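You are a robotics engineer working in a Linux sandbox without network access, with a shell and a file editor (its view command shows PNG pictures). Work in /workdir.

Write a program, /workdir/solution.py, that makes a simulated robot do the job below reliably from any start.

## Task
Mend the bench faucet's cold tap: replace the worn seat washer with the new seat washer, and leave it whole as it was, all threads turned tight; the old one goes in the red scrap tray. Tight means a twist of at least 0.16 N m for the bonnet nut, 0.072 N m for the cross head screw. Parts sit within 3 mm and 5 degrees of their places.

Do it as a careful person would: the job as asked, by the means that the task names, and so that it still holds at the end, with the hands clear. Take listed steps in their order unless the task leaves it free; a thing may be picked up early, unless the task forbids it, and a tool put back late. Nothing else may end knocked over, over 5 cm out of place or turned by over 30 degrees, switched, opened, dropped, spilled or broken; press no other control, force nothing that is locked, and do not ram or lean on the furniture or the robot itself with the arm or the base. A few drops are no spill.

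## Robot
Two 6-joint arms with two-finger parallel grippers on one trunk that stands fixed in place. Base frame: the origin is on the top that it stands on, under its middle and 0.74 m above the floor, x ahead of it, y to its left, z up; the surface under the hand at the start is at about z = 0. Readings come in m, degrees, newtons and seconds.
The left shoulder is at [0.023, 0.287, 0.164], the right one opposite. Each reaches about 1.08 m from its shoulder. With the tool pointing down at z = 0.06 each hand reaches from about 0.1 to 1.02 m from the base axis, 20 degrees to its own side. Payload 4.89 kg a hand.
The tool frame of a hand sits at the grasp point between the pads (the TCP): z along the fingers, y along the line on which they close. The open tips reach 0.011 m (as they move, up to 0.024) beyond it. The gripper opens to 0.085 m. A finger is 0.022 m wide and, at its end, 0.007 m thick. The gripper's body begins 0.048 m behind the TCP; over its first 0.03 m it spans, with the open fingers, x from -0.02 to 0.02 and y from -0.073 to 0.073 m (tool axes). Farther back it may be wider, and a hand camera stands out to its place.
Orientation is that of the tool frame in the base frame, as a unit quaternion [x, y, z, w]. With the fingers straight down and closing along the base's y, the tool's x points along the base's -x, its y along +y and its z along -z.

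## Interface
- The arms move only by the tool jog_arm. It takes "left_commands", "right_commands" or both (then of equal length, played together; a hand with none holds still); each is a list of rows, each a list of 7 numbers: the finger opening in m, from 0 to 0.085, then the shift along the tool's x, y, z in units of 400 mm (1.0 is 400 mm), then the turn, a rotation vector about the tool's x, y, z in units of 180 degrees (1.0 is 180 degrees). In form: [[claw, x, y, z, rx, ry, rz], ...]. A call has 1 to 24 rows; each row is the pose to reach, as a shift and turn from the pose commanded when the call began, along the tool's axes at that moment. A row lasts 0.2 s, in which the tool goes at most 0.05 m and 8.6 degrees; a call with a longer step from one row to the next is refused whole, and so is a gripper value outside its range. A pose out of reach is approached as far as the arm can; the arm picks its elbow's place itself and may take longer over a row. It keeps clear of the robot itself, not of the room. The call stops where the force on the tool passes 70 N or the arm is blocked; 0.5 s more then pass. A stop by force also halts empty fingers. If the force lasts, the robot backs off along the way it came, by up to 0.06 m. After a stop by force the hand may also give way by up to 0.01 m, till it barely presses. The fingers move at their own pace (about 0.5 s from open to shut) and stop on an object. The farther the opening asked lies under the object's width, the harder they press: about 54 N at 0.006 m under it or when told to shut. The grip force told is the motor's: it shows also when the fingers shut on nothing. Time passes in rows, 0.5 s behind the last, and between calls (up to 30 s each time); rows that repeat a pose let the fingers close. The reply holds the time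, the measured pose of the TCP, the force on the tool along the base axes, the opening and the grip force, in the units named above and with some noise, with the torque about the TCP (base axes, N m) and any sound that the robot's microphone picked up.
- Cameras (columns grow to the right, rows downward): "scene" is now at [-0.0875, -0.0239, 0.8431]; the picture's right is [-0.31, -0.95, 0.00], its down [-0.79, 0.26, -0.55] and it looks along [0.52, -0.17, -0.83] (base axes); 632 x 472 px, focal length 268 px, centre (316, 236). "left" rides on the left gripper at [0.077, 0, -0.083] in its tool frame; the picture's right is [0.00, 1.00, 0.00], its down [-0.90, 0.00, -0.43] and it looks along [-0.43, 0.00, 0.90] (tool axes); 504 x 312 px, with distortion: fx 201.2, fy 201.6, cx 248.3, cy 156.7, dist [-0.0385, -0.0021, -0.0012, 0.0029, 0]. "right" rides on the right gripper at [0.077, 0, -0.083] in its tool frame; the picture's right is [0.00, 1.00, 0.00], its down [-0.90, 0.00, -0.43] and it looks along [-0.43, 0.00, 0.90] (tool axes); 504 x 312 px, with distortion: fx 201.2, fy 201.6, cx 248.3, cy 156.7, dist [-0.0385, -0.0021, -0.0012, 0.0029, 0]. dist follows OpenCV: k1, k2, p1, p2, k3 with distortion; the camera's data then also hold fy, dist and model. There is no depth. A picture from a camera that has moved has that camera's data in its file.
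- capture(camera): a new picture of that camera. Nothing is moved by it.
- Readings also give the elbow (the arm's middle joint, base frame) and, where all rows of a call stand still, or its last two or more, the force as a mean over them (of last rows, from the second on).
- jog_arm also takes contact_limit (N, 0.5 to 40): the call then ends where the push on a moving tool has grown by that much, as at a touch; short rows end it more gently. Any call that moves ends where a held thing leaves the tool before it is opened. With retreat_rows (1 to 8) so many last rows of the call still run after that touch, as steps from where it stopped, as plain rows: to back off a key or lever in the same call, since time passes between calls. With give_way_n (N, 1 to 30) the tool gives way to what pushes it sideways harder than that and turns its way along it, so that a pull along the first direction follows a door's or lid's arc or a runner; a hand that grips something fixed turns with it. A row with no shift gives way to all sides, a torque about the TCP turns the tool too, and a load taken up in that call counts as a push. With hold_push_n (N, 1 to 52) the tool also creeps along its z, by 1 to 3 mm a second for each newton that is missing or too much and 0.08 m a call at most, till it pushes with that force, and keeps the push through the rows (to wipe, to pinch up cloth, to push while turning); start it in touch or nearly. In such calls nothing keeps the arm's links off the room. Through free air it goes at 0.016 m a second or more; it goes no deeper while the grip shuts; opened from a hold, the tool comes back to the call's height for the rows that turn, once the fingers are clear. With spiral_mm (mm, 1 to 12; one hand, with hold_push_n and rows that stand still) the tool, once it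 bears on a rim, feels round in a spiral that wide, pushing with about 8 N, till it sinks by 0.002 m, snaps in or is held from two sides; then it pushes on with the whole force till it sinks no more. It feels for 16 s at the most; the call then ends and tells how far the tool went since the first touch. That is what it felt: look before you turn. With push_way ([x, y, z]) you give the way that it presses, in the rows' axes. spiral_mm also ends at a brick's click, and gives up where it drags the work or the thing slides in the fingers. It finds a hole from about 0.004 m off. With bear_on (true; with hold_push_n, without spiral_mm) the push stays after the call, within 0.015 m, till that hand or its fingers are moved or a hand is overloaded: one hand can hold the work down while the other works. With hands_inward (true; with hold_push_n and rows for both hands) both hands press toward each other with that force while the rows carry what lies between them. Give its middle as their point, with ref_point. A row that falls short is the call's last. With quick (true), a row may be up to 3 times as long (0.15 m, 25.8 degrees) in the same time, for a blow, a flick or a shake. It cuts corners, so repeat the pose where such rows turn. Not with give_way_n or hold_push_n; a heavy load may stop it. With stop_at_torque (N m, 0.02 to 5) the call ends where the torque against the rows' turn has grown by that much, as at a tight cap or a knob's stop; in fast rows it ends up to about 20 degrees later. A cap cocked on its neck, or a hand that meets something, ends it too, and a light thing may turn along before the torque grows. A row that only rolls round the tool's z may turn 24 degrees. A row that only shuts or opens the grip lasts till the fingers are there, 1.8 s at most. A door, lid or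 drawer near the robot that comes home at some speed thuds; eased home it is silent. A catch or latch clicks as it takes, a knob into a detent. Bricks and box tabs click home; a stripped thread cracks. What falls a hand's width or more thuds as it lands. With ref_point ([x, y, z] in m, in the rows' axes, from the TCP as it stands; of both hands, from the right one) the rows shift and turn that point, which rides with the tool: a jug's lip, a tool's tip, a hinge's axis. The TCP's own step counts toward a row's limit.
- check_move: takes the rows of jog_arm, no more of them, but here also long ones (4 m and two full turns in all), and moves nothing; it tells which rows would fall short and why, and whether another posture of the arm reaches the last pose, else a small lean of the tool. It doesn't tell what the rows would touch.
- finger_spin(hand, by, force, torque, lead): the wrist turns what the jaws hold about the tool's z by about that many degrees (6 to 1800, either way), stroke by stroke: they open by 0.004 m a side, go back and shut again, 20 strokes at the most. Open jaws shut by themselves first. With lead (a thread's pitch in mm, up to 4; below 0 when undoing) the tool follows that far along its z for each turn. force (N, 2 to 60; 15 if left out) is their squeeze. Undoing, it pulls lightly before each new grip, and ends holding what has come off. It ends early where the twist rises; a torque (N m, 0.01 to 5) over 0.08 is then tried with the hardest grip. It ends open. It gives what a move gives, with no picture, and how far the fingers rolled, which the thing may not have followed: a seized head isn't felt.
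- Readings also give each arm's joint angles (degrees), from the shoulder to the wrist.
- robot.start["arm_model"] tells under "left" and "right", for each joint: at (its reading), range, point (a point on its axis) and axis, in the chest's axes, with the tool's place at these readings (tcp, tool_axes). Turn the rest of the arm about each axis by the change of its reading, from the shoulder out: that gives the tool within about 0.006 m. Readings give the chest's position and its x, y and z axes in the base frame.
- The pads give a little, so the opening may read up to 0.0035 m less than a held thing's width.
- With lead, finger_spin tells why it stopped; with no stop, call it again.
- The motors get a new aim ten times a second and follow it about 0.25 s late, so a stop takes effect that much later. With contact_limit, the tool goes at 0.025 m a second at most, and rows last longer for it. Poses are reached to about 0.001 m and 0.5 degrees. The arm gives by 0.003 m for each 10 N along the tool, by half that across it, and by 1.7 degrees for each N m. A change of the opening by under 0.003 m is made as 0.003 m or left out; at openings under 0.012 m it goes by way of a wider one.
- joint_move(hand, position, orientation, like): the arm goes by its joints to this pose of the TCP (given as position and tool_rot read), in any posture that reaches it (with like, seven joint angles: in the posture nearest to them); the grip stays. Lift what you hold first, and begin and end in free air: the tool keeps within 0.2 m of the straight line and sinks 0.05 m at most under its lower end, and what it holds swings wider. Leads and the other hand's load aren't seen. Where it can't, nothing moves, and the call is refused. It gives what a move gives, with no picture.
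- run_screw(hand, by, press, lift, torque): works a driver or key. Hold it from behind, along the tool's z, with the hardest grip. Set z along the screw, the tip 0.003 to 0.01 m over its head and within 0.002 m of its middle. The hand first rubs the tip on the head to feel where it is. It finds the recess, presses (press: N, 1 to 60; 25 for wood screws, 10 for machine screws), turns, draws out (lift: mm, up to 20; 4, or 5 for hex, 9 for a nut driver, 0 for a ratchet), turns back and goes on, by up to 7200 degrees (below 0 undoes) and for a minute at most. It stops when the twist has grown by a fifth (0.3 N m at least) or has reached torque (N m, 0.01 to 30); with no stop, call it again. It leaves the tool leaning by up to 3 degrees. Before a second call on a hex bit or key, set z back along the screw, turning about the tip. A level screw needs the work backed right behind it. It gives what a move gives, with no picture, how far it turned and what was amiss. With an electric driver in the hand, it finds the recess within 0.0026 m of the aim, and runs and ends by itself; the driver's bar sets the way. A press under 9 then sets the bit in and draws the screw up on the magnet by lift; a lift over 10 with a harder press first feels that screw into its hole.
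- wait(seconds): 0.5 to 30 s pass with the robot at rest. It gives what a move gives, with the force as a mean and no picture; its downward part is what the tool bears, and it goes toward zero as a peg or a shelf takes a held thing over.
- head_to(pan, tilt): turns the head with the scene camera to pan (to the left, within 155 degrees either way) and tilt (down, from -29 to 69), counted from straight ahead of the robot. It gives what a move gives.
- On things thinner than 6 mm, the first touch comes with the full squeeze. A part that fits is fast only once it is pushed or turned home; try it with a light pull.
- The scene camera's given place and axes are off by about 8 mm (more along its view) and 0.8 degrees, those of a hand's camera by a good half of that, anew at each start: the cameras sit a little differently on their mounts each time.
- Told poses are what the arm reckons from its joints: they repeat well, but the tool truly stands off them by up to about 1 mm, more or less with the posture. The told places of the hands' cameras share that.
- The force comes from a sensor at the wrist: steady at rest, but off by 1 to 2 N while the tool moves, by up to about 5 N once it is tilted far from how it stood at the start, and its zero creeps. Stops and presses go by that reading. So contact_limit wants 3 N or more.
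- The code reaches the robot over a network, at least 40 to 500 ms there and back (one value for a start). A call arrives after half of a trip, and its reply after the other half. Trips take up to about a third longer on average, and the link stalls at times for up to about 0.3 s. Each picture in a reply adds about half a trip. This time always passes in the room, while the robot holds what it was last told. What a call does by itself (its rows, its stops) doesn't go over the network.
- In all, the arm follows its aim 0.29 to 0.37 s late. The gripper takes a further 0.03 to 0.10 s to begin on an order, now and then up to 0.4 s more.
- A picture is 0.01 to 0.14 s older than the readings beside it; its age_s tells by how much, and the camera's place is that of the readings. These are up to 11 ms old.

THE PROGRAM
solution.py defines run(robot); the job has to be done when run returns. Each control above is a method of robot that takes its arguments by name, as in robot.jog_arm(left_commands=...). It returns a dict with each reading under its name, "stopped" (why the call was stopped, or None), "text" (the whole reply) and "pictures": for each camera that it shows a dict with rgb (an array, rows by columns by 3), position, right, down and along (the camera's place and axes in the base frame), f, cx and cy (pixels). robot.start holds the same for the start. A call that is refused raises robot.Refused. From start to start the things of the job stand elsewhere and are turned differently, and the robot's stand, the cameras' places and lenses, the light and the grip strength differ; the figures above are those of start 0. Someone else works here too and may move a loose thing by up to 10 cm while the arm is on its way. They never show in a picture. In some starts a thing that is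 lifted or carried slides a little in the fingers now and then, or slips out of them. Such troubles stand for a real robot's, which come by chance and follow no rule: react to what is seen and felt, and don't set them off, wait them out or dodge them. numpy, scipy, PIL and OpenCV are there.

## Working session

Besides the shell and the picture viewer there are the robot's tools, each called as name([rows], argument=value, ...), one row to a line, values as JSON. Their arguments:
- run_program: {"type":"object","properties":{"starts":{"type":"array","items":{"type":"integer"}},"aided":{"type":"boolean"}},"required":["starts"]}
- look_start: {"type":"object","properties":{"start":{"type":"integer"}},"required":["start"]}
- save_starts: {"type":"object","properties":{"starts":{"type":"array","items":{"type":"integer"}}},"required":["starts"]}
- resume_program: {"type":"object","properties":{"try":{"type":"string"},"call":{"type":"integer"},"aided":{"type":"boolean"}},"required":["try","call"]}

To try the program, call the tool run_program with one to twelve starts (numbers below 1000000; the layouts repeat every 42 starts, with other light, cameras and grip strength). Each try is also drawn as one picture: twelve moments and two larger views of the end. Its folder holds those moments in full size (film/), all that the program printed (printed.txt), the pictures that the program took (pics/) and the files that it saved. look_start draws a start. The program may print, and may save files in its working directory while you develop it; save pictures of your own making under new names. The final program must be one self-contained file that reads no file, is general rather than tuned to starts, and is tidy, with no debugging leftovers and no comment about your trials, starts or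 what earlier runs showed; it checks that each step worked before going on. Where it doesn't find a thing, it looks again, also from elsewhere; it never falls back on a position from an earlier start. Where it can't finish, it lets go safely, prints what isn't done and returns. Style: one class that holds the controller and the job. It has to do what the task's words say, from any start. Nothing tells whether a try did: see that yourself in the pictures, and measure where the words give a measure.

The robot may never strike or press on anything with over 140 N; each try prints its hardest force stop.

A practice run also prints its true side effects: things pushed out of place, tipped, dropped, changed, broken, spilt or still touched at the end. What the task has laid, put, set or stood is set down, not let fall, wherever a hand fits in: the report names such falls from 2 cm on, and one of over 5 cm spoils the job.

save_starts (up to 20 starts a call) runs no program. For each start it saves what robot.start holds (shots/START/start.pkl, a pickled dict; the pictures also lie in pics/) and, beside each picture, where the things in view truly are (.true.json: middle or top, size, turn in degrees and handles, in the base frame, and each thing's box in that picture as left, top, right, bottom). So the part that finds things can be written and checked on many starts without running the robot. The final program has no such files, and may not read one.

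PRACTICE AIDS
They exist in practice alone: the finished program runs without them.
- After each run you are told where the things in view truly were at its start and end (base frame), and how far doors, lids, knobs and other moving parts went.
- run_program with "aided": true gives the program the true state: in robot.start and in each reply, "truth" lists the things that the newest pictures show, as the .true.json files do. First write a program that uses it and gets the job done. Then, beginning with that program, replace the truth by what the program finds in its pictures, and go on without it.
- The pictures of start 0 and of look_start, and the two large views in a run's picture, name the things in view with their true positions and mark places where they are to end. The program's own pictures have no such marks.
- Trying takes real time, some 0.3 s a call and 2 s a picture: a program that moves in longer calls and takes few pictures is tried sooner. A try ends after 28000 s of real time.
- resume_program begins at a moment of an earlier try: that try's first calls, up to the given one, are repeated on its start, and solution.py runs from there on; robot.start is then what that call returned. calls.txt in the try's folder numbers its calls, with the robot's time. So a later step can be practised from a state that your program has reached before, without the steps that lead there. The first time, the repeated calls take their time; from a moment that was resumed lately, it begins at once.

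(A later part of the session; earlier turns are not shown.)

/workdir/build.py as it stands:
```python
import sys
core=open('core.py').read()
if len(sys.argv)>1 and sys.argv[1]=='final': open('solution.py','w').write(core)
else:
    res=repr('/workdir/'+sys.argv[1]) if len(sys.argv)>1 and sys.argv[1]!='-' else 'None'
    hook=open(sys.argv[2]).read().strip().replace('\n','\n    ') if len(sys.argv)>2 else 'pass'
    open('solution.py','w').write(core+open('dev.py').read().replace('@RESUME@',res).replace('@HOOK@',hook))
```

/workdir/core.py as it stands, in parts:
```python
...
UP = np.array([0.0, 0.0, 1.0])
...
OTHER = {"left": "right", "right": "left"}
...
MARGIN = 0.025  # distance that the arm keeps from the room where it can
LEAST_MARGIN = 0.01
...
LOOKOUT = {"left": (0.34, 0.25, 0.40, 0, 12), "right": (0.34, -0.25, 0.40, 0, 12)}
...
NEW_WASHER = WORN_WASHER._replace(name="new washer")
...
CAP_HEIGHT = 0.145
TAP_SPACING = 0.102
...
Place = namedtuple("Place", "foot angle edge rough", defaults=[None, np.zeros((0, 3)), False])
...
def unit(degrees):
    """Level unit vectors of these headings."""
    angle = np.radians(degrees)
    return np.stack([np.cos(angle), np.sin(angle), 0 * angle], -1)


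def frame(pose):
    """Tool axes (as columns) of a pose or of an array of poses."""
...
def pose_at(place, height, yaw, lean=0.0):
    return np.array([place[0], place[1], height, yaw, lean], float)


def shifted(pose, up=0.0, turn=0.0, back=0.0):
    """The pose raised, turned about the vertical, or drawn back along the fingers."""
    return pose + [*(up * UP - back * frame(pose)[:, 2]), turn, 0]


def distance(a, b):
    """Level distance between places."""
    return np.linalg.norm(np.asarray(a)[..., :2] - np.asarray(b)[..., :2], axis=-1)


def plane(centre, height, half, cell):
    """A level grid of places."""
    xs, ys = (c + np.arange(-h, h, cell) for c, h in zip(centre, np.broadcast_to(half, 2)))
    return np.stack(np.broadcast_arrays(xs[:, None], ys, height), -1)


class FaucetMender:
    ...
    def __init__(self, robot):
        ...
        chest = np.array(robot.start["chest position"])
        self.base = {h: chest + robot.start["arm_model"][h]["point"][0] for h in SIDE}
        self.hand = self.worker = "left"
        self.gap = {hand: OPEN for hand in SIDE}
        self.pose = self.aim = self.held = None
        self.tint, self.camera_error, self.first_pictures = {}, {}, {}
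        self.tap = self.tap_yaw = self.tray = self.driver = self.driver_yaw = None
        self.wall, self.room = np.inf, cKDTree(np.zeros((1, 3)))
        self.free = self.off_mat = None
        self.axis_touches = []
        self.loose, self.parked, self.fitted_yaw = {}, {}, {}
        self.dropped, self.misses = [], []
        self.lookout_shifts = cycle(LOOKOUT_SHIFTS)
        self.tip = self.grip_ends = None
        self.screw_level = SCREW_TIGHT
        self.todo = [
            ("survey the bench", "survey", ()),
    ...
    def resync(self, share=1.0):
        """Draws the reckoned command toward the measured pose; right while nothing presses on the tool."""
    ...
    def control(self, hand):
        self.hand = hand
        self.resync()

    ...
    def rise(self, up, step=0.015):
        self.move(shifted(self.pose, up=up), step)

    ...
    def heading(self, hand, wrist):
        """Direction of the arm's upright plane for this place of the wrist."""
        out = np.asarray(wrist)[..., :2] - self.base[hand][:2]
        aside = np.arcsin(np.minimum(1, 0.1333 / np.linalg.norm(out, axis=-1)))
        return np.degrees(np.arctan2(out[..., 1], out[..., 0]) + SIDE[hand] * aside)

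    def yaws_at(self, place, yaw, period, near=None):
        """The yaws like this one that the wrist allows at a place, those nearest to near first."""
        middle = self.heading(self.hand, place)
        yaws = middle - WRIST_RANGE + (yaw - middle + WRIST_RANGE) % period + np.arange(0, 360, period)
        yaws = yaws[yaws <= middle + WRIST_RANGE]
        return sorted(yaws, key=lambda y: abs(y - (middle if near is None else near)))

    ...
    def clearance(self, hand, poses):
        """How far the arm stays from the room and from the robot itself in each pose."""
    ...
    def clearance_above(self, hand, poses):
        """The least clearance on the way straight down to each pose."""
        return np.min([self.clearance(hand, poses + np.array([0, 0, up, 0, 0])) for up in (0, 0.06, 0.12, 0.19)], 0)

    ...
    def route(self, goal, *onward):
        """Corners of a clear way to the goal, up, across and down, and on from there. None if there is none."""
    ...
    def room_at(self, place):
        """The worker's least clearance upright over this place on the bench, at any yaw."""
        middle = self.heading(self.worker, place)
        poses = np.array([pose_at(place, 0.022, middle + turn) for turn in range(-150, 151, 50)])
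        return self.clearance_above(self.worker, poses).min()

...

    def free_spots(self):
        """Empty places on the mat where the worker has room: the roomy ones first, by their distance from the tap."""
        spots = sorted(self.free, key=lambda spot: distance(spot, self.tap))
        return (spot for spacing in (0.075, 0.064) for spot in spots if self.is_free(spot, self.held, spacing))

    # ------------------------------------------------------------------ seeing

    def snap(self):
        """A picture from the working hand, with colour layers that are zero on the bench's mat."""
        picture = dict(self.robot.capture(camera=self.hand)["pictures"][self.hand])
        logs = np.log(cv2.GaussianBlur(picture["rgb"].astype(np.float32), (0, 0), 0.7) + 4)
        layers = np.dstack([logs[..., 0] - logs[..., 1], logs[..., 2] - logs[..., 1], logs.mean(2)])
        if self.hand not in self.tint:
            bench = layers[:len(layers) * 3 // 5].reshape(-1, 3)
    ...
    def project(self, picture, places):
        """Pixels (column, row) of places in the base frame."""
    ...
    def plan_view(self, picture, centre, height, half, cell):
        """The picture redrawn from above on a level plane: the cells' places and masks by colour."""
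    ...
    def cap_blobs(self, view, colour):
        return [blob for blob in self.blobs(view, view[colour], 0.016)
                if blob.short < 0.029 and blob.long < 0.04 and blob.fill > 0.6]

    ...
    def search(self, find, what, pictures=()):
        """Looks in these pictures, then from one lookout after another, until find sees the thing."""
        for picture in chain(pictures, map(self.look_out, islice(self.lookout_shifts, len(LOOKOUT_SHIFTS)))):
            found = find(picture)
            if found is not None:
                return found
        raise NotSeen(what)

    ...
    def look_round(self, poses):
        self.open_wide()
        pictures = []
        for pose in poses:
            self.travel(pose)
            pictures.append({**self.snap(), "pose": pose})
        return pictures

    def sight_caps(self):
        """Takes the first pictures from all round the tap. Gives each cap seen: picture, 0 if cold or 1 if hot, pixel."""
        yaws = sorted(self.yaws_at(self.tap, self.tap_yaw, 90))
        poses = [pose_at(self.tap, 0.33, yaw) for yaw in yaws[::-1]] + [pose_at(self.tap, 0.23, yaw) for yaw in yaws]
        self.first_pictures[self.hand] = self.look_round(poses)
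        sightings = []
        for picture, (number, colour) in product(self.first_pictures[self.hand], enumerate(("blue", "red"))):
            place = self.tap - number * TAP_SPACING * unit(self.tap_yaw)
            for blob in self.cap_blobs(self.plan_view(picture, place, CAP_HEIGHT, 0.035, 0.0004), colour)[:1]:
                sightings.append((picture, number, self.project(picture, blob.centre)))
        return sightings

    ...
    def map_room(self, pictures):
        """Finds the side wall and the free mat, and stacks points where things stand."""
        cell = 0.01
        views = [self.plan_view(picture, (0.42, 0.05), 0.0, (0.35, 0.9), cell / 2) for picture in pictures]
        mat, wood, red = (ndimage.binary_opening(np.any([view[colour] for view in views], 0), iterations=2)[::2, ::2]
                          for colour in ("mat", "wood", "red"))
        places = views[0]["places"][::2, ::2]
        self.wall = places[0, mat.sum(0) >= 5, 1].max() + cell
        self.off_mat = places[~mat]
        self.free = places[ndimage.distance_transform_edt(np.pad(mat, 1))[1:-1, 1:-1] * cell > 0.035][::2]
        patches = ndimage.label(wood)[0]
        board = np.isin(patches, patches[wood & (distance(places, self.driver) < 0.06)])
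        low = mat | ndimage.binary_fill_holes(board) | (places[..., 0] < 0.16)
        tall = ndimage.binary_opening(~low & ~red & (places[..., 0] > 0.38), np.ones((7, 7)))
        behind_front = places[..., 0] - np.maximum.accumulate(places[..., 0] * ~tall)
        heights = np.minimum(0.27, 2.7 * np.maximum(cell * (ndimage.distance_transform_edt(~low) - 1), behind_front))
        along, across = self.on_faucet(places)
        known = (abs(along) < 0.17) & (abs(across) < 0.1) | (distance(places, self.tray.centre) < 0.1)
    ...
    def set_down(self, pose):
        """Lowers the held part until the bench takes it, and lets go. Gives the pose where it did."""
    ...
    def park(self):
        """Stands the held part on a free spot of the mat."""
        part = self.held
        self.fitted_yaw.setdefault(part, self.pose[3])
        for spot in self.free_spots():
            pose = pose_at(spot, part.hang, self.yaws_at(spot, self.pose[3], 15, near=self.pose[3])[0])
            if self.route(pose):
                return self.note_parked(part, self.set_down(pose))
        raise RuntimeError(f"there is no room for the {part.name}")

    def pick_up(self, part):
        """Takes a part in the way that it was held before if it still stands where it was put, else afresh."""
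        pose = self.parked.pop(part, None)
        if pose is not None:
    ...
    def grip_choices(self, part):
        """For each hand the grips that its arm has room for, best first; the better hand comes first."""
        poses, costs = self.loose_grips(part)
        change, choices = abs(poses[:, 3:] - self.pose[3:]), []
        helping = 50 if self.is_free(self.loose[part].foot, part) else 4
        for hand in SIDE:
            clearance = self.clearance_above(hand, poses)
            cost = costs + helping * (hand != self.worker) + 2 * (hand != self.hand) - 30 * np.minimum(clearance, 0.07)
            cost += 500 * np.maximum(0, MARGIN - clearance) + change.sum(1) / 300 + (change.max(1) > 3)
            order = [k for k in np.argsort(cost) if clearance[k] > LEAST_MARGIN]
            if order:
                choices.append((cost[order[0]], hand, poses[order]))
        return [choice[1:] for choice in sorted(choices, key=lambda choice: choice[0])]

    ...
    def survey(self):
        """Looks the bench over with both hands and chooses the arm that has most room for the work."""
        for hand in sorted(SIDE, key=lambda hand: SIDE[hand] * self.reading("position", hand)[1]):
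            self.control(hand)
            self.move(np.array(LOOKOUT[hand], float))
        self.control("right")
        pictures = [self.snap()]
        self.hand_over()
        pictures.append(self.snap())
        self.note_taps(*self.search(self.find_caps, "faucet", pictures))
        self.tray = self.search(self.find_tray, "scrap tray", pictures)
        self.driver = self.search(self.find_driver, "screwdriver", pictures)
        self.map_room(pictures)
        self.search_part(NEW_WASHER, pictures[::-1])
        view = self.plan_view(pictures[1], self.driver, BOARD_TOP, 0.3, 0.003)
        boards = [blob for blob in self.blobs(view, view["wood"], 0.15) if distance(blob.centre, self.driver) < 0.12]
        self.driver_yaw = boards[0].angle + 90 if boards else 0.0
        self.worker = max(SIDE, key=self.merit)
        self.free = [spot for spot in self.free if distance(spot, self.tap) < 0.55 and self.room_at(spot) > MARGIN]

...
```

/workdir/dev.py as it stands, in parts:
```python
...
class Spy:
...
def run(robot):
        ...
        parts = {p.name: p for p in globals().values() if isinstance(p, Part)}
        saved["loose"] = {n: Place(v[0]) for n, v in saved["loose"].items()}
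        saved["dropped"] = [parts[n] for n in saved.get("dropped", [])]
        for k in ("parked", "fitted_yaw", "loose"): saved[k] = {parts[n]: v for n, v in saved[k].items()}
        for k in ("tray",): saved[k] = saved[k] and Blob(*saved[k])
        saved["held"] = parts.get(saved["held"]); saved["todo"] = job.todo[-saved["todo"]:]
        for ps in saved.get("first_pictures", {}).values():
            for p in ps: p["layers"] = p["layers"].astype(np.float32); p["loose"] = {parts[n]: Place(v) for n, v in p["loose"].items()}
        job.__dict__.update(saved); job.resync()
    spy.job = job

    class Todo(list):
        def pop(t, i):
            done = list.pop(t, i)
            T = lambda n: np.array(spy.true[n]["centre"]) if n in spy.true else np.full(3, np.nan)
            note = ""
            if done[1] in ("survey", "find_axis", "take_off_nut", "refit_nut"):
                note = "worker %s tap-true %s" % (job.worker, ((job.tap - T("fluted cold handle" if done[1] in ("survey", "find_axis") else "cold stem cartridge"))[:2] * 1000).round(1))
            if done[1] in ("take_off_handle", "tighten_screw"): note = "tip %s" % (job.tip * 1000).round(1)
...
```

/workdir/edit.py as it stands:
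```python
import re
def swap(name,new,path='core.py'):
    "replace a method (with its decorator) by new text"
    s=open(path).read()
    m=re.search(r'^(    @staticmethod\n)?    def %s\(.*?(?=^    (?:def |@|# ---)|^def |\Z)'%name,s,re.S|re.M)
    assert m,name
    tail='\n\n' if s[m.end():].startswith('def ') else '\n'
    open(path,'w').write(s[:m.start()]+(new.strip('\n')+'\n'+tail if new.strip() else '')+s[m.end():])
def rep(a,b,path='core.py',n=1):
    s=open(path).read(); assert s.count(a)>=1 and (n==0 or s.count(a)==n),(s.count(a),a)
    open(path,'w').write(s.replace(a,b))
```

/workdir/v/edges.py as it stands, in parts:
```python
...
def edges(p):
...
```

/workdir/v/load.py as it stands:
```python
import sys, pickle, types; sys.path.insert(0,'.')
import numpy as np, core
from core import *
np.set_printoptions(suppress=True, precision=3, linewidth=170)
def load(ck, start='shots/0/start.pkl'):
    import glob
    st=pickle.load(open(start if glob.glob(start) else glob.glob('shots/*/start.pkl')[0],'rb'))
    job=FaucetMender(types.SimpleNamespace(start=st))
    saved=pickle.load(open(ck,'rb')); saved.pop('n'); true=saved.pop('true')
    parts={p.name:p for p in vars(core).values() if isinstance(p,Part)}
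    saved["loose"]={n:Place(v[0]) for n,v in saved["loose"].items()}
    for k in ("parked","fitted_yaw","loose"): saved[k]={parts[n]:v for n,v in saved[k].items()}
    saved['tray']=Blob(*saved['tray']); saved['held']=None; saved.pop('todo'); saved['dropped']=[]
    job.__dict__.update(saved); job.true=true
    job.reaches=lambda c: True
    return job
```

```bash
cd /workdir && python - <<'EOF'
import sys,glob,re; sys.path.insert(0,'v')
from load import *
seen=set()
for ck in sorted(glob.glob('runs/0[4-6]*/x_ck[0-9].pkl')+glob.glob('runs/0[4-6]*/x_ck[12][0-9].pkl'))[::-1]:
    s=int(re.search(r'start(\d+)',ck).group(1))%42
    if s in seen: continue
    try: job=load(ck)
    except Exception as e: continue
    seen.add(s); out=[]
    for hand in (job.worker, OTHER[job.worker]):
        job.hand=hand; row=[]
        for share in (0,0.15,0.3,0.45):
            m=job.tap+share*(np.r_[LOOKOUT[hand][:2],0]-job.tap)
            poses=[pose_at(m,z,y) for y in job.yaws_at(m,job.tap_yaw,90) for z in (0.33,0.23)]
            row.append(round(1000*job.clearance(hand,poses).min()))
        out.append(row)
    print(s,job.worker,job.tap,out)
EOF
```

```text
13 right [ 0.279 -0.212  0.   ] [[104, 104, 104, 104], [11, 59, 104, 81]]
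11 right [ 0.237 -0.224  0.   ] [[104, 104, 104, 104], [-4, 54, 104, 66]]
10 left [0.29  0.108 0.   ] [[104, 104, 104, 104], [104, 104, 104, 104]]
6 left [0.315 0.08  0.   ] [[104, 104, 104, 104], [104, 104, 104, 104]]
3 right [ 0.225 -0.228  0.   ] [[94, 101, 97, 94], [-44, 23, 95, 54]]
9 right [ 0.211 -0.151  0.   ] [[104, 104, 104, 104], [14, 75, 104, 76]]
8 left [ 0.419 -0.073  0.   ] [[104, 104, 104, 104], [104, 104, 104, 104]]
7 right [ 0.339 -0.153  0.   ] [[104, 104, 104, 104], [85, 104, 104, 104]]
20 right [ 0.399 -0.184  0.   ] [[104, 104, 104, 104], [89, 104, 104, 90]]
18 right [ 0.279 -0.239  0.   ] [[104, 104, 104, 104], [-13, 37, 79, 80]]
16 right [ 0.359 -0.148  0.   ] [[104, 104, 104, 104], [104, 104, 104, 104]]
14 left [ 0.395 -0.074  0.   ] [[104, 104, 104, 104], [104, 104, 104, 104]]
12 left [0.31  0.034 0.   ] [[104, 104, 104, 104], [104, 104, 104, 104]]
5 left [0.281 0.02  0.   ] [[104, 104, 104, 104], [104, 104, 104, 104]]
4 left [ 0.307 -0.041  0.   ] [[104, 104, 104, 104], [104, 104, 104, 104]]
2 right [ 0.306 -0.155  0.   ] [[104, 104, 104, 104], [83, 104, 104, 101]]
1 right [ 0.408 -0.107  0.   ] [[104, 104, 104, 104], [104, 104, 104, 104]]
0 left [0.286 0.006 0.   ] [[104, 104, 104, 104], [104, 104, 104, 104]]
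41 right [ 0.236 -0.207  0.   ] [[104, 104, 104, 104], [-24, 40, 100, 59]]
40 left [ 0.284 -0.037  0.   ] [[104, 104, 104, 104], [104, 104, 104, 84]]
39 left [0.404 0.122 0.   ] [[104, 104, 104, 104], [104, 52, 104, 104]]
38 left [ 0.298 -0.067  0.   ] [[104, 104, 104, 104], [104, 104, 104, 104]]
37 right [ 0.404 -0.126  0.   ] [[104, 104, 104, 104], [104, 104, 104, 104]]
36 left [0.341 0.116 0.   ] [[104, 104, 104, 104], [104, 104, 104, 104]]
35 left [0.311 0.082 0.   ] [[104, 104, 104, 104], [104, 104, 104, 104]]
34 left [ 0.323 -0.079  0.   ] [[104, 104, 104, 104], [104, 104, 104, 104]]
33 left [0.336 0.097 0.   ] [[104, 104, 104, 104], [104, 104, 104, 104]]
31 left [0.247 0.018 0.   ] [[104, 104, 104, 104], [104, 104, 104, 104]]
32 left [0.317 0.108 0.   ] [[104, 104, 104, 104], [104, 104, 104, 104]]
30 right [ 0.335 -0.247  0.   ] [[104, 104, 104, 104], [35, 89, 104, 94]]
29 left [ 0.291 -0.111  0.   ] [[98, 104, 104, 104], [104, 104, 104, 104]]
28 right [ 0.357 -0.2    0.   ] [[104, 104, 104, 104], [67, 104, 104, 85]]
27 right [ 0.256 -0.188  0.   ] [[104, 104, 104, 104], [10, 64, 104, 98]]
26 right [ 0.245 -0.158  0.   ] [[104, 104, 104, 104], [20, 80, 104, 87]]
25 left [ 0.284 -0.005  0.   ] [[104, 104, 104, 104], [104, 104, 104, 104]]
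23 left [0.299 0.016 0.   ] [[104, 104, 104, 104], [104, 104, 82, 104]]
22 right [ 0.309 -0.159  0.   ] [[104, 104, 104, 104], [56, 104, 104, 104]]
24 right [ 0.343 -0.227  0.   ] [[104, 104, 104, 104], [47, 97, 104, 90]]
21 left [0.318 0.173 0.   ] [[81, 75, 70, 65], [104, 104, 104, 104]]
19 left [0.295 0.031 0.   ] [[104, 104, 104, 104], [104, 104, 104, 97]]
15 right [ 0.238 -0.071  0.   ] [[104, 104, 104, 104], [100, 104, 104, 104]]
17 left [ 0.414 -0.05   0.   ] [[104, 104, 104, 104], [104, 104, 104, 104]]
```

```bash
cd /workdir && cat > v/e6.py <<'EOF'
import sys; sys.path.insert(0,'.')
from edit import *
swap('sight_caps','''
    def round_tap(self):
        """Poses to look from all round the tap, drawn toward the hand's own side if its arm lacks room there."""
        for share in (0, 0.1, 0.2, 0.3):
            middle = self.tap[:2] + share * (LOOKOUT[self.hand][:2] - self.tap[:2])
            yaws = sorted(self.yaws_at(middle, self.tap_yaw, 90))
            poses = [pose_at(middle, 0.33, yaw) for yaw in yaws[::-1]] + [pose_at(middle, 0.23, yaw) for yaw in yaws]
            if self.clearance(self.hand, poses).min() > 2 * MARGIN:
                break
        return poses

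    def sight_caps(self):
        """Takes the first pictures round the tap. Gives each cap seen: picture, 0 if cold or 1 if hot, pixel."""
        self.first_pictures[self.hand] = self.look_round(self.round_tap())
        sightings = []
        for picture, (number, colour) in product(self.first_pictures[self.hand], enumerate(("blue", "red"))):
            place = self.tap - number * TAP_SPACING * unit(self.tap_yaw)
            for blob in self.cap_blobs(self.plan_view(picture, place, CAP_HEIGHT, 0.035, 0.0004), colour)[:1]:
                sightings.append((picture, number, self.project(picture, blob.centre)))
        return sightings
''')
EOF
python v/e6.py && cat > v/h.py <<'EOF'
job.control("right")
job.camera_error["right"] = np.zeros(6)
job.loose[NEW_WASHER] = Place(np.array([0.0273, 0.2057, 0]))
job.todo = Todo(job.todo[:2])
EOF
python build.py runs/068_start95/x_ck11.pkl v/h.py
```

```text
(no output)
```

resume_program(try="068_start95", call=59, aided=true)

```text
start 95: the program ran to its end; ended at 243 s after 84 calls; force stops 0; side effects: none; picture: runs/069_start95/film.png
truly, at the start (base frame, m): bench faucet middle [0.205, -0.166, 0.077], turned -78.0 degrees; fluted cold handle middle [0.244, -0.21, 0.116], turned -78.0 degrees; blue button cap middle [0.244, -0.21, 0.144], turned -78.0 degrees; scrap top [0.244, -0.456, 0.004], turned -108.0 degrees; short cross screwdriver middle [0.324, 0.135, 0.086], turned -90.0 degrees; faucet leaflet middle [0.515, -0.215, 0.133], turned -90.0 degrees; faucet parts board middle [0.263, 0.154, 0.03], turned -90.0 degrees
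truly, at the end (base frame, m): bench faucet middle [0.205, -0.166, 0.077], turned -78.0 degrees; new seat washer middle [0.47, 0.228, 0.007], turned -149.0 degrees; fluted cold handle middle [0.244, -0.21, 0.116], turned -78.0 degrees; blue button cap middle [0.244, -0.21, 0.144], turned -78.0 degrees; short cross screwdriver middle [0.324, 0.135, 0.086], turned -90.0 degrees; faucet parts board middle [0.263, 0.154, 0.03], turned -90.0 degrees; red shop towel middle [0.223, -0.724, 0.018], its own corners [[0.179, -0.715, 0.001], [0.144, -0.782, 0.015], [0.262, -0.872, 0.003], [0.241, -0.597, 0.001]], 33% lying open
Stopped: there is no room for the new washer. Not done: lay the new washer ready; find the cold tap's axis.
```

```bash
cd /workdir && cut -c1-200 runs/069_start95/x_log.txt | grep -v "capture" | tail -48
```

```text
 28  125.3 l   259.0  -129.7  329.6 -168.6  -0.2 F  -0.2   0.0  -0.7 Tz -0.02 g 85.3  0N move<travel<look_round<sight_caps<calibrate_camera<use<plan_  
 30  127.8 l   258.1  -129.8  230.2 -168.6  -0.2 F  -0.5  -0.1  -0.1 Tz  0.01 g 85.3  0N move<travel<look_round<sight_caps<calibrate_camera<use<plan_  
 32  130.6 l   258.1  -129.6  230.5  -78.8  -0.1 F  -0.2  -0.1  -0.2 Tz  0.01 g 85.3  0N roll<turn_to<travel<look_round<sight_caps<calibrate_camera<u  
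 33  132.1 l   258.1  -129.6  230.4  -78.8  -0.1 F  -0.2   0.2   0.0 Tz  0.00 g 85.3  0N move<travel<look_round<sight_caps<calibrate_camera<use<plan_  
 35  134.7 l   258.1  -129.6  230.3   11.3  -0.1 F   0.2  -0.3  -0.2 Tz  0.01 g 85.3  0N roll<turn_to<travel<look_round<sight_caps<calibrate_camera<u  
 36  136.2 l   258.1  -129.6  230.3   11.3  -0.1 F   0.2  -0.1  -0.5 Tz  0.01 g 85.3  0N move<travel<look_round<sight_caps<calibrate_camera<use<plan_  
 38  138.9 l   258.2  -129.7  230.1  101.3  -0.2 F   0.0  -0.4  -0.4 Tz  0.01 g 85.3  0N roll<turn_to<travel<look_round<sight_caps<calibrate_camera<u  
 39  140.3 l   258.1  -129.7  230.1  101.3  -0.2 F  -0.2  -0.1  -0.1 Tz  0.01 g 85.3  0N move<travel<look_round<sight_caps<calibrate_camera<use<plan_  
 43  145.3 l   149.4    24.1  218.9   13.3  30.0 F   0.6  -0.2   0.0 Tz -0.01 g 85.3  0N move<travel<look_from<grip_loose<take_loose<lay_ready  
 44  148.5 l    59.1   152.0  209.0  -60.2  54.8 F  -0.5   0.4   0.5 Tz -0.02 g 85.3  0N move<travel<look_from<grip_loose<take_loose<lay_ready  
 45  150.5 l    58.4   151.7   58.8  -60.1  54.9 F  -0.7   0.7   1.3 Tz  0.01 g 85.3  0N move<travel<look_from<grip_loose<take_loose<lay_ready  
   ~find_part new washer None true [0.026, 0.206, 0.006] tilt 0 yaw 154.0
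 49  153.8 l    58.4   151.7  209.6  -60.1  54.8 F  -0.8   0.1   0.0 Tz -0.07 g 85.3  0N move<travel<look_out<search<search_part<grip_loose<take_loos  
 50  157.0 l   300.8    49.9  399.1   -0.1  12.2 F  -0.7   0.3  -0.4 Tz  0.01 g 85.3  0N move<travel<look_out<search<search_part<grip_loose<take_loos  
   ~find_part new washer None true [0.026, 0.206, 0.006] tilt 0 yaw 154.0
 54  160.8 l   339.3   250.1  399.4    0.4  12.1 F   0.0   0.0  -0.3 Tz  0.01 g 85.3  0N move<travel<look_out<search<search_part<grip_loose<take_loos  
   ~find_part new washer None true [0.026, 0.206, 0.006] tilt 0 yaw 154.0
 58  164.0 l   399.8   199.8  400.2   -0.1  11.9 F  -0.8   0.4   0.0 Tz  0.01 g 85.3  0N move<travel<look_out<search<search_part<grip_loose<take_loos  
   ~find_part new washer None true [0.026, 0.206, 0.006] tilt 0 yaw 154.0
 62  168.5 l   359.4  -150.3  400.0   -0.3  11.9 F   0.2   0.5  -0.1 Tz  0.02 g 85.3  0N move<travel<look_out<search<search_part<grip_loose<take_loos  
   ~find_part new washer None true [0.026, 0.206, 0.006] tilt 0 yaw 154.0
 66  173.6 l   278.8   249.8  399.2   -0.1  11.9 F  -0.1  -0.5   0.0 Tz  0.00 g 85.3  0N move<travel<look_out<search<search_part<grip_loose<take_loos  
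   ~find_part new washer [0.0296 0.2058 0.    ] angle 0 n=0 err 3.6 true [0.026, 0.206, 0.006] tilt 0 yaw 154.0
 70  177.4 l   359.6   250.4  228.7  -30.1   0.1 F  -0.1  -0.1   0.0 Tz  0.00 g 85.3  0N move<travel<look_from<grip_loose<take_loose<lay_ready  
 71  180.2 l    61.7   150.7  209.5  -59.9  55.0 F  -0.1   1.2   0.6 Tz  0.08 g 85.3  0N move<travel<look_from<grip_loose<take_loose<lay_ready  
 72  182.3 l    61.3   150.5   59.0  -59.7  55.1 F  -0.5   0.4   1.2 Tz -0.01 g 85.3  0N move<travel<look_from<grip_loose<take_loose<lay_ready  
   ~find_part new washer None true [0.026, 0.206, 0.006] tilt 0 yaw 154.0
 75  185.5 l    61.2   150.6   59.1  -59.7  55.1 F  -0.4   0.4   1.1 Tz  0.03 g 29.1  0N set_fingers<open_for<shut_at<grip_loose<take_loose<lay_ready  
 76  187.2 l    59.8   154.6   55.9  -59.7  55.1 F  -1.0   0.3   1.0 Tz -0.05 g 29.1  0N feel<shut_at<grip_loose<take_loose<lay_ready  
 77  188.6 l    59.8   154.5   55.9  -59.7  55.1 F  -0.8   0.5   1.4 Tz -0.03 g 29.1  0N move<settle<shut_at<grip_loose<take_loose<lay_ready  
 78  190.1 l    58.7   154.7   56.0  -59.7  55.1 F  -1.1   0.3   1.8 Tz -0.07 g 29.1  0N move<settle<shut_at<grip_loose<take_loose<lay_ready  
 79  194.2 l    36.9   193.5   24.4  -60.2  54.9 F  -0.4  -0.1   0.8 Tz -0.03 g 29.1  0N feel<shut_at<grip_loose<take_loose<lay_ready  
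 80  196.2 l    36.9   193.5   24.5  -60.2  54.9 F  -0.5  -0.1   1.1 Tz -0.04 g 12.0 18N set_fingers<close_on<shut_at<grip_loose<take_loose<lay_ready  
 81  198.2 l    41.2   186.1   38.2  -60.2  54.9 F  -1.1   0.9   0.4 Tz -0.06 g 12.0 18N move<shift_loose<take_loose<lay_ready  
   ~held 81 new seat washer [-5.9  0.2 25. ] tilt 1 
 82  207.1 l    41.1   186.6   47.9  -60.2  54.9 F  -0.9   0.6  -0.2 Tz -0.07 g 12.0 18N pull_free<let_go_safely  
 83  211.6 l    40.7   186.8  119.2  -60.2  54.9 F  -0.6   1.0   0.4 Tz  0.00 g 12.0 18N feel<pull_free<let_go_safely  
 84  216.1 l    40.7   186.8  182.7  -60.2  54.9 F  -0.4   0.7   0.1 Tz  0.01 g 12.0 18N feel<pull_free<let_go_safely  
 87  219.5 l    60.8   151.2  211.6  -60.2  54.9 F  -0.8   0.5   1.0 Tz -0.02 g 12.0 18N move<travel<set_down<park<let_go_safely  
 88  222.9 l   470.3   229.8  213.0  -60.0  -0.1 F  -0.5   0.3  -0.1 Tz  0.00 g 12.0 18N move<travel<set_down<park<let_go_safely  
   ~held 88 new seat washer [-5.4 -0.2 24. ] tilt 55 (SLID)
 89  225.1 l   469.2   229.2   53.2  -60.0  -0.1 F   0.3   0.1   0.2 Tz  0.01 g 12.0 18N move<travel<set_down<park<let_go_safely  
 90  228.6 l   470.1   229.6   32.6  -60.0  -0.1 F  -0.6   0.0   0.4 Tz  0.01 g 12.0 18N feel<set_down<park<let_go_safely  STOP
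 91  230.6 l   470.0   229.6   32.6  -60.5  -0.1 F  -0.6   0.0   0.4 Tz  0.00 g 29.1  0N set_fingers<open_for<set_down<park<let_go_safely  
 92  232.6 l   470.2   229.4   82.5  -60.5  -0.0 F   0.4  -0.3  -0.7 Tz -0.01 g 29.1  0N move<set_down<park<let_go_safely  
 93  234.6 l   470.3   229.4   82.5  -60.5  -0.0 F   0.4   0.0  -1.0 Tz -0.01 g 41.1  0N set_fingers<let_go_safely  
 94  239.0 l   470.3   229.5  150.3  -60.5  -0.0 F   0.3  -0.2  -0.7 Tz -0.01 g 41.1  0N feel<let_go_safely  
 95  243.2 l   470.4   229.6  210.0  -60.5  -0.0 F  -0.1   0.0  -0.5 Tz -0.01 g 41.1  0N feel<let_go_safely  
```

```bash
cd /workdir && cat > v/t.py <<'EOF'
import sys,glob,re; sys.path.insert(0,'v')
from load import *
seen=set()
for ck in sorted(glob.glob('runs/0[4-6]*/x_ck[0-9].pkl')+glob.glob('runs/0[4-6]*/x_ck[12][0-9].pkl'))[::-1]:
    s=int(re.search(r'start(\d+)',ck).group(1))%42
    if s in seen: continue
    try: job=load(ck)
    except Exception as e: continue
    seen.add(s); out=[]; job.loose={}
    spots=list({tuple(p) for p in job.free_spots()})
    for hand in (job.worker, OTHER[job.worker]):
        job.hand=hand; row=[]
        for lean in (0,25,45,55,66):
            n=0
            for spot in spots[::max(1,len(spots)//40)]:
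                poses=np.array([shifted(pose_at(spot,0.012,y,lean),back=0.024) for y in job.yaws_at(spot,0,30)])
                n+=job.clearance_above(hand,poses).max()>(MARGIN if lean<60 else LEAST_MARGIN)
            row.append(int(n))
        out.append(row)
    print(s,job.worker,len(spots),out)
EOF
python v/t.py
```

```text
13 right 177 [[45, 45, 44, 41, 41], [18, 27, 24, 12, 11]]
11 right 117 [[59, 59, 51, 50, 51], [8, 8, 7, 0, 0]]
10 left 332 [[42, 42, 42, 31, 28], [35, 37, 35, 25, 21]]
6 left 232 [[47, 47, 42, 29, 26], [37, 41, 40, 27, 21]]
3 right 165 [[41, 42, 42, 42, 42], [0, 0, 0, 0, 0]]
9 right 332 [[42, 42, 42, 42, 40], [10, 16, 5, 1, 2]]
8 left 293 [[42, 42, 39, 36, 32], [16, 24, 16, 16, 16]]
7 right 257 [[43, 43, 41, 36, 36], [6, 18, 5, 1, 2]]
20 right 144 [[44, 48, 36, 30, 34], [22, 31, 22, 20, 16]]
18 right 136 [[46, 46, 45, 36, 42], [18, 23, 10, 9, 9]]
16 right 136 [[44, 46, 35, 33, 35], [24, 34, 24, 17, 4]]
14 left 262 [[44, 44, 33, 29, 23], [16, 25, 16, 15, 15]]
12 left 292 [[41, 42, 36, 19, 24], [28, 29, 28, 28, 26]]
5 left 147 [[48, 49, 41, 14, 9], [35, 38, 39, 31, 30]]
4 left 147 [[49, 49, 28, 7, 10], [43, 48, 41, 40, 39]]
2 right 115 [[57, 58, 38, 28, 38], [38, 48, 30, 28, 16]]
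1 right 228 [[46, 46, 42, 37, 32], [19, 34, 12, 7, 6]]
0 left 198 [[49, 50, 46, 27, 22], [34, 37, 35, 27, 26]]
41 right 181 [[46, 46, 43, 40, 42], [21, 33, 26, 8, 7]]
40 left 212 [[42, 43, 36, 24, 23], [28, 38, 32, 28, 24]]
39 left 342 [[43, 43, 41, 26, 24], [27, 35, 33, 31, 31]]
38 left 110 [[54, 55, 33, 30, 26], [23, 31, 20, 21, 22]]
37 right 320 [[39, 40, 35, 32, 30], [23, 30, 18, 17, 11]]
36 left 240 [[40, 40, 37, 23, 17], [31, 36, 34, 30, 30]]
35 left 248 [[42, 42, 41, 27, 19], [35, 42, 42, 31, 26]]
34 left 205 [[40, 41, 36, 30, 29], [17, 26, 16, 13, 15]]
33 left 237 [[48, 48, 45, 25, 21], [40, 47, 47, 46, 44]]
31 left 126 [[41, 42, 29, 13, 13], [24, 35, 33, 30, 29]]
32 left 250 [[41, 42, 40, 24, 22], [37, 42, 39, 35, 38]]
30 right 117 [[59, 59, 54, 44, 50], [5, 11, 6, 6, 3]]
29 left 146 [[49, 49, 45, 41, 28], [36, 41, 35, 20, 21]]
28 right 144 [[46, 48, 41, 29, 31], [21, 35, 16, 16, 17]]
27 right 91 [[46, 46, 33, 30, 32], [24, 27, 15, 10, 6]]
26 right 91 [[45, 46, 40, 26, 33], [18, 27, 17, 0, 0]]
25 left 179 [[44, 45, 45, 26, 20], [37, 39, 40, 32, 28]]
23 left 182 [[45, 46, 41, 15, 17], [38, 38, 33, 20, 23]]
22 right 95 [[48, 48, 47, 36, 36], [34, 44, 29, 20, 12]]Traceback (most recent call last):
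  File "/workdir/v/t.py", line 10, in <module>
    spots=list({tuple(p) for p in job.free_spots()})
                                  ~~~~~~~~~~~~~~^^
  File "/workdir/core.py", line 489, in <genexpr>
    return (spot for spacing in (0.075, 0.064) for spot in spots if self.is_free(spot, self.held, spacing))
                                                                    ~~~~~~~~~~~~^^^^^^^^^^^^^^^^^^^^^^^^^^
  File "/workdir/core.py", line 483, in is_free
    return (distance(self.free, place).min() < 0.014 and distance(self.off_mat, place).min() > spacing - 0.02
                                                         ~~~~~~~~^^^^^^^^^^^^^^^^^^^^^
  File "/workdir/core.py", line 150, in distance
    return np.linalg.norm(np.asarray(a)[..., :2] - np.asarray(b)[..., :2], axis=-1)
                          ~~~~~~~~~~~~~^^^^^^^^^
IndexError: too many indices for array: array is 0-dimensional, but 1 were indexed
```

```bash
cd /workdir && cat > v/t.py <<'EOF'
import sys,glob,re; sys.path.insert(0,'v')
from load import *
for ck in ('runs/068_start87/','runs/068_start95/','runs/068_start97/','runs/059_start7/','runs/059_start9/'):
    job=load(sorted(glob.glob(ck+'x_ck*.pkl'),key=lambda f:int(re.findall(r'\d+',f)[-1]))[0]); job.loose={}
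    grid=plane((0.42,0.05),0,(0.35,0.9),0.02).reshape(-1,3)
    mat=grid[(cKDTree(job.off_mat).query(grid)[0]>0.035)&(grid[:,0]>0.1)&(abs(grid[:,1])<0.6)]
    def room(hand,spot,lean):
        job.hand=hand
        poses=np.array([shifted(pose_at(spot,0.012,y,lean),back=0.024) for y in job.yaws_at(spot,0,30)])
        return job.clearance_above(hand,poses).max()
    print(ck,job.worker,job.tap,len(mat))
    for spot in mat:
        h=[room(OTHER[job.worker],spot,l) for l in (0,25,55)]
        if max(h)>MARGIN:
            w=[room(job.worker,spot,l) for l in (0,25)]
            if max(w)>MARGIN and ck[-3:-1] in ('87',): print(spot[:2],(1000*np.array(h)).round(),(1000*np.array(w)).round(), round(1000*job.room_at(spot)))
    break
EOF
python v/t.py | head -70
```

```text
runs/068_start87/ right [ 0.225 -0.228  0.   ] 562
[ 0.11 -0.19] [29. 27. 11.] [ 8. 45.] -2
[ 0.11 -0.17] [26. 30. 16.] [24. 35.] 14
[ 0.11 -0.15] [13. 37. 22.] [41. 37.] 24
[ 0.11 -0.13] [ 3. 46. 22.] [59. 46.] 26
[ 0.11 -0.11] [-4. 40. 25.] [63. 40.] 12
[ 0.11 -0.09] [-7. 29. 25.] [57. 31.] -2
[ 0.11 -0.07] [-5. 40. 20.] [45. 29.] -12
[ 0.11 -0.05] [ 2. 37. 20.] [36. 37.] -17
[ 0.11 -0.03] [12. 33. 14.] [29. 33.] -16
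[ 0.11 -0.01] [ 9. 33. -2.] [25. 36.] -21
[ 0.13 -0.17] [40. 24. 27.] [28. 35.] -3
[ 0.13 -0.15] [28. 25. 34.] [45. 45.] 10
[ 0.13 -0.13] [18. 28. 36.] [47. 39.] 16
[ 0.13 -0.11] [12. 36. 28.] [55. 35.] 9
[ 0.13 -0.07] [11. 28. 19.] [47. 25.] 9
[ 0.13 -0.05] [15. 38. 28.] [43. 22.] 5
[ 0.13 -0.03] [23. 30. 24.] [40. 29.] 3
[ 0.13 -0.01] [14. 26.  9.] [45. 38.] -7
[ 0.15 -0.17] [36. 25. 25.] [33. 34.] -19
[ 0.15 -0.15] [43. 25. 17.] [43. 25.] -6
[ 0.15 -0.13] [35. 22. 16.] [42. 36.] -5
[ 0.15 -0.11] [29. 25. 16.] [47. 29.] -6
[ 0.15 -0.09] [26. 34. 23.] [42. 16.] -13
[ 0.15 -0.07] [26. 24. 25.] [40. 37.] -12
[ 0.15 -0.05] [30. 19. 23.] [40. 33.] -7
[ 0.15 -0.03] [36. 15. 34.] [38. 29.] -13
[ 0.15 -0.01] [20. 15. 25.] [45. 32.] -13
[ 0.17 -0.13] [28. 19.  8.] [28. 27.] -16
[ 0.17 -0.11] [30. 14.  9.] [30. 27.] -17
[ 0.17 -0.03] [21.  7. 30.] [21. 30.] -18
[ 0.17 -0.01] [26.  0. 41.] [27. 39.] -11
[0.21 0.31] [-22.  48.  40.] [-4. 29.] -8
[0.23 0.31] [-14.  52.  43.] [-4. 32.] -7
[0.25 0.31] [-4. 55. 43.] [-2. 36.] -5
[0.25 0.33] [-10.  62.  43.] [-11.  28.] -13
[0.27 0.31] [ 9. 58. 43.] [ 1. 40.] -1
[0.27 0.33] [ 3. 64. 43.] [-7. 35.] -9
[0.27 0.35] [-2. 52. 43.] [-14.  30.] -16
[0.27 0.37] [-6. 60. 43.] [-21.  26.] -21
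[ 0.29 -0.03] [18. 29.  8.] [18. 29.] -14
[ 0.29 -0.01] [27. 30. -2.] [21. 31.] -15
[0.29 0.31] [24. 61. 43.] [ 4. 41.] 3
[0.29 0.33] [17. 65. 43.] [-3. 42.] -4
[0.29 0.35] [12. 54. 43.] [-9. 37.] -10
[0.29 0.37] [ 8. 62. 43.] [-14.  32.] -15
[0.29 0.39] [ 5. 53. 43.] [-18.  28.] -18
[ 0.31 -0.03] [33. 39. 16.] [33. 39.] -10
[ 0.31 -0.01] [45. 43. 14.] [45. 43.] -8
[0.31 0.31] [40. 63. 43.] [ 9. 45.] 8
[0.31 0.33] [33. 66. 43.] [ 3. 41.] 2
[0.31 0.35] [25. 57. 43.] [-3. 43.] -3
[0.31 0.37] [17. 63. 43.] [-7. 39.] -7
[0.31 0.39] [10. 53. 43.] [-11.  35.] -11
[0.31 0.41] [ 3. 40. 43.] [-14.  31.] -14
[0.31 0.43] [-4. 28. 43.] [-14.  26.] -15
[ 0.33 -0.35] [  4.  26. -10.] [45. 54.] 36
[ 0.33 -0.33] [ 9. 29. -9.] [50. 55.] 35
[ 0.33 -0.31] [ 14.  26. -13.] [56. 52.] 27
[ 0.33 -0.27] [ 27.  18. -14.] [43. 50.] -6
[ 0.33 -0.05] [32. 52.  6.] [32. 52.] 1
[ 0.33 -0.03] [47. 53. 19.] [47. 53.] 8
[ 0.33 -0.01] [59. 50. 25.] [59. 47.] 10
[0.33 0.31] [43. 65. 43.] [14. 50.] 14
[0.33 0.33] [32. 66. 43.] [ 9. 39.] 9
[0.33 0.35] [22. 60. 43.] [ 4. 37.] 5
[0.33 0.37] [13. 64. 43.] [ 1. 46.] 0
[0.33 0.39] [ 4. 57. 43.] [-3. 41.] -3
[0.33 0.41] [-4. 47. 43.] [-5. 37.] -4
[0.33 0.43] [-12.  38.  43.] [-9. 28.] -9Exception ignored on flushing sys.stdout:
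BrokenPipeError: [Errno 32] Broken pipe
```

View /workdir/runs/068_start87/film/03_111s.png

```text
The path /workdir/runs/068_start87/film/03_111s.png does not exist. Please provide a valid path.
```

```bash
cd /workdir && cat > v/e7.py <<'EOF'
import sys; sys.path.insert(0,'.')
from edit import *
swap('room_at','''
    def room_at(self, place, lean=0):
        """The worker's clearances over this place on the bench, at one yaw after another."""
        middle = self.heading(self.worker, place)
        poses = np.array([pose_at(place, 0.022, middle + turn, lean) for turn in range(-150, 151, 50)])
        return self.clearance_above(self.worker, poses)

    def is_empty(self, place, part, spacing=0.056):
        """Whether this place is so far from other parts and nearly as far from the mat's edges."""
        others = [other.foot for key, other in self.loose.items() if key is not part]
        return (distance(self.off_mat, place).min() > spacing - 0.02
                and all(distance(place, foot) > spacing for foot in others))
''')
swap('is_free','''
    def is_free(self, place, part):
        """Whether the worker can turn its hand all round a part at this place."""
        return distance(self.free, place).min() < 0.014 and self.is_empty(place, part)
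''')
swap('free_spots','''
    def free_spots(self):
        """Empty places where the worker has room: the roomy ones first, by their distance from the tap."""
        spots = sorted(self.free, key=lambda spot: distance(spot, self.tap))
        return (spot for spacing in (0.075, 0.064) for spot in spots if self.is_empty(spot, self.held, spacing))

    def passing_spots(self):
        """The free spots, and then other empty places where the worker can at least take a part over."""
        yield from self.free_spots()
        spots = [spot for spot in self.mat[::3] if self.is_empty(spot, self.held)]
        rooms = np.array([max(self.room_at(spot, lean).max() for lean in (0, 25)) for spot in spots])
        yield from (spots[k] for k in np.argsort(-rooms) if rooms[k] > MARGIN)
''')
rep("self.free = places[ndimage","self.mat = places[ndimage")
rep("self.free = self.off_mat = None","self.mat = self.off_mat = self.free = None\n        self.passed = np.full(3, np.inf)")
rep("self.free = [spot for spot in self.free if distance(spot, self.tap) < 0.55 and self.room_at(spot) > MARGIN]",
    "self.free = [spot for spot in self.mat if distance(spot, self.tap) < 0.55 and self.room_at(spot).min() > MARGIN]")
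rep('''        for spot in self.free_spots():
            for yaw in self.yaws_at(spot, held[3], 30, near=held[3] + turn):
                pose = np.r_[spot + middle + 0.001 * UP - frame((0, 0, 0, yaw, lean)) @ offset, yaw, lean]
                if self.clearance_above(self.hand, pose)[0] > (MARGIN if lean < 60 else LEAST_MARGIN) and self.route(pose):
                    self.set_down(pose)
                    self.loose[part] = Place(spot)
                    self.rise(0.13 * (lean > 60), step=0.04)
                    return yaw
''','''        for spot in self.passing_spots():
            poses = np.array([np.r_[spot + middle + 0.001 * UP - frame((0, 0, 0, yaw, lean)) @ offset, yaw, lean]
                              for yaw in self.yaws_at(spot, held[3], 30, near=held[3] + turn)])
            for pose in poses[self.clearance_above(self.hand, poses) > (MARGIN if lean < 60 else LEAST_MARGIN)]:
                if self.route(pose):
                    self.set_down(pose)
                    self.loose[part], self.passed = Place(spot), spot
                    self.rise(0.13 * (lean > 60), step=0.04)
                    return pose[3]
''')
rep('''        helping = 50 if self.is_free(self.loose[part].foot, part) else 4
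''','''        foot = self.loose[part].foot
        helping = 50 if self.is_free(foot, part) or distance(foot, self.passed) < 0.02 else 4
''')
rep('''        job.__dict__.update(saved); job.resync()''','''        job.__dict__.update(saved); job.resync()
        if job.mat is None:
            grid = plane((0.42, 0.05), 0, (0.35, 0.9), 0.01).reshape(-1, 3); job.mat = grid[cKDTree(job.off_mat).query(grid)[0] > 0.035][::2]''','dev.py')
EOF
python v/e7.py && python build.py runs/068_start95/x_ck11.pkl v/h.py
```

```text
(no output)
```

resume_program(try="068_start95", call=59, aided=true)

```text
start 95: the program ran to its end; ended at 224 s after 94 calls; force stops 0; side effects: none; picture: runs/070_start95/film.png
truly, at the start (base frame, m): bench faucet middle [0.205, -0.166, 0.077], turned -78.0 degrees; fluted cold handle middle [0.244, -0.21, 0.116], turned -78.0 degrees; blue button cap middle [0.244, -0.21, 0.144], turned -78.0 degrees; scrap top [0.244, -0.456, 0.004], turned -108.0 degrees; short cross screwdriver middle [0.324, 0.135, 0.086], turned -90.0 degrees; faucet leaflet middle [0.515, -0.215, 0.133], turned -90.0 degrees; faucet parts board middle [0.263, 0.154, 0.03], turned -90.0 degrees
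truly, at the end (base frame, m): bench faucet middle [0.205, -0.166, 0.077], turned -78.0 degrees; new seat washer middle [0.026, 0.206, 0.006], turned 154.0 degrees; fluted cold handle middle [0.244, -0.21, 0.116], turned -78.0 degrees; blue button cap middle [0.244, -0.21, 0.144], turned -78.0 degrees; short cross screwdriver middle [0.324, 0.135, 0.086], turned -90.0 degrees; faucet leaflet middle [0.515, -0.215, 0.133], turned -90.0 degrees; faucet parts board middle [0.263, 0.154, 0.03], turned -90.0 degrees; red shop towel middle [0.223, -0.724, 0.018], its own corners [[0.179, -0.715, 0.001], [0.144, -0.782, 0.015], [0.262, -0.872, 0.003], [0.241, -0.597, 0.001]], 33% lying open
Stopped: the new washer is not to be seen. Not done: lay the new washer ready; find the cold tap's axis.
```

```bash
cd /workdir && cut -c1-150 runs/070_start95/x_log.txt | grep -B2 "find_" | grep -v "^--" | tail -40; ls runs/070_start95/pics | grep png | tr '\n' ' '
```

```text
   ~find_part new washer None true [0.026, 0.206, 0.006] tilt 0 yaw 154.0
 62  168.6 l   360.1  -149.5  400.3   -0.1  11.9 F   0.0   0.2  -0.5 Tz  0.00 g 85.3  0N move<travel<look_out<search<search_part<grip_loose<take_loos 
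 63 capture snap<look_out<search<search_part<grip_loose<take_loose<lay_r
   ~find_part new washer None true [0.026, 0.206, 0.006] tilt 0 yaw 154.0
 66  173.7 l   279.3   250.2  399.8    0.0  11.8 F   0.0  -0.9   0.0 Tz -0.03 g 85.3  0N move<travel<look_out<search<search_part<grip_loose<take_loos 
 67 capture snap<look_out<search<search_part<grip_loose<take_loose<lay_r
   ~find_part new washer None true [0.026, 0.206, 0.006] tilt 0 yaw 154.0
 70  178.1 l   460.1     0.3  399.9    0.0  11.8 F   0.1   0.6   0.0 Tz  0.02 g 85.3  0N move<travel<look_out<search<search_part<grip_loose<take_loos 
 71 capture snap<look_out<search<search_part<grip_loose<take_loose<lay_r
   ~find_part new washer None true [0.026, 0.206, 0.006] tilt 0 yaw 154.0
 72 capture snap<look_out<search<search_part<grip_loose<take_loose<lay_r
   ~find_part new washer None true [0.026, 0.206, 0.006] tilt 0 yaw 154.0
 75  182.3 l   459.5   150.0  400.3    0.3 -12.9 F   0.1  -0.6  -0.2 Tz  0.00 g 85.3  0N move<travel<look_out<search<search_part<grip_loose<take_loos 
 76 capture snap<look_out<search<search_part<grip_loose<take_loose<lay_r
   ~find_part new washer None true [0.026, 0.206, 0.006] tilt 0 yaw 154.0
 79  186.6 l   459.8  -150.1  400.0   -0.1 -13.0 F   0.0   0.2  -0.5 Tz -0.04 g 85.3  0N move<travel<look_out<search<search_part<grip_loose<take_loos 
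 80 capture snap<look_out<search<search_part<grip_loose<take_loose<lay_r
   ~find_part new washer None true [0.026, 0.206, 0.006] tilt 0 yaw 154.0
 82  192.1 l   258.2  -129.1  330.3  101.4   0.2 F   0.4  -0.2  -0.2 Tz -0.01 g 85.3  0N move<travel<look_round<find_change<search_part<grip_loose<ta 
 83 capture snap<look_round<find_change<search_part<grip_loose<take_loos
 84  194.8 l   258.3  -129.2  330.1   11.1   0.0 F   0.4  -0.1   0.0 Tz  0.00 g 85.3  0N roll<turn_to<travel<look_round<find_change<search_part<grip_ 
 85  196.2 l   258.3  -129.2  330.0   11.1   0.0 F   0.1   0.2  -0.2 Tz -0.01 g 85.3  0N move<travel<look_round<find_change<search_part<grip_loose<ta 
 86 capture snap<look_round<find_change<search_part<grip_loose<take_loos
 87  198.9 l   258.3  -129.2  330.0  -78.4   0.0 F   0.5   0.0  -0.4 Tz -0.01 g 85.3  0N roll<turn_to<travel<look_round<find_change<search_part<grip_ 
 88  200.3 l   258.2  -129.2  330.0  -78.4   0.0 F   0.6   0.0  -0.3 Tz -0.01 g 85.3  0N move<travel<look_round<find_change<search_part<grip_loose<ta 
 89 capture snap<look_round<find_change<search_part<grip_loose<take_loos
 90  203.0 l   258.3  -129.3  329.9 -168.8  -0.1 F   0.2   0.2  -0.3 Tz  0.00 g 85.3  0N roll<turn_to<travel<look_round<find_change<search_part<grip_ 
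 91  204.4 l   257.8  -129.9  329.7 -168.8  -0.1 F   0.3  -0.1  -0.3 Tz -0.01 g 85.3  0N move<travel<look_round<find_change<search_part<grip_loose<ta 
 92 capture snap<look_round<find_change<search_part<grip_loose<take_loos
 93  206.7 l   258.4  -129.2  229.7 -168.8  -0.1 F  -0.3   0.5  -0.3 Tz  0.00 g 85.3  0N move<travel<look_round<find_change<search_part<grip_loose<ta 
 94 capture snap<look_round<find_change<search_part<grip_loose<take_loos
 95  209.5 l   258.3  -129.1  229.8  -78.8   0.1 F   0.0   0.0   0.2 Tz  0.01 g 85.3  0N roll<turn_to<travel<look_round<find_change<search_part<grip_ 
 96  210.9 l   257.8  -130.1  229.4  -78.8   0.2 F   0.0  -0.5  -0.3 Tz  0.00 g 85.3  0N move<travel<look_round<find_change<search_part<grip_loose<ta 
 97 capture snap<look_round<find_change<search_part<grip_loose<take_loos
 98  213.7 l   257.8  -130.0  229.3   11.3  -0.2 F  -0.5  -0.3   0.1 Tz  0.00 g 85.3  0N roll<turn_to<travel<look_round<find_change<search_part<grip_ 
 99  215.2 l   257.8  -129.8  230.5   11.3  -0.2 F  -0.1   0.1  -0.1 Tz -0.01 g 85.3  0N move<travel<look_round<find_change<search_part<grip_loose<ta 
100 capture snap<look_round<find_change<search_part<grip_loose<take_loos
101  217.9 l   258.1  -129.3  230.4  101.2  -0.1 F   0.1   0.5   0.1 Tz  0.00 g 85.3  0N roll<turn_to<travel<look_round<find_change<search_part<grip_ 
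102  219.3 l   258.0  -129.3  230.5  101.2  -0.1 F  -0.1   0.1  -0.2 Tz  0.00 g 85.3  0N move<travel<look_round<find_change<search_part<grip_loose<ta 
103 capture snap<look_round<find_change<search_part<grip_loose<take_loos
087_left.png 090_left.png 094_left.png 097_left.png 100_left.png 103_left.png 107_left.png 110_left.png 117_left.png 123_left.png 127_left.png 132_left.png 136_left.png 141_left.png 145_left.png 146_left.png 150_left.png 155_left.png 158_left.png 162_left.png 165_left.png 168_left.png 171_left.png 174_left.png 177_left.png 181_left.png 
```

```bash
cd /workdir && python -c "
from PIL import Image
fs=['runs/070_start95/pics/%s_left.png'%n for n in ('117','123','127','141','146','150')]
W=Image.new('RGB',(504*3,312*2))
for i,f in enumerate(fs): W.paste(Image.open(f),(504*(i%3),312*(i//3)))
W.save('v/a.png')"
```

```text
(no output)
```

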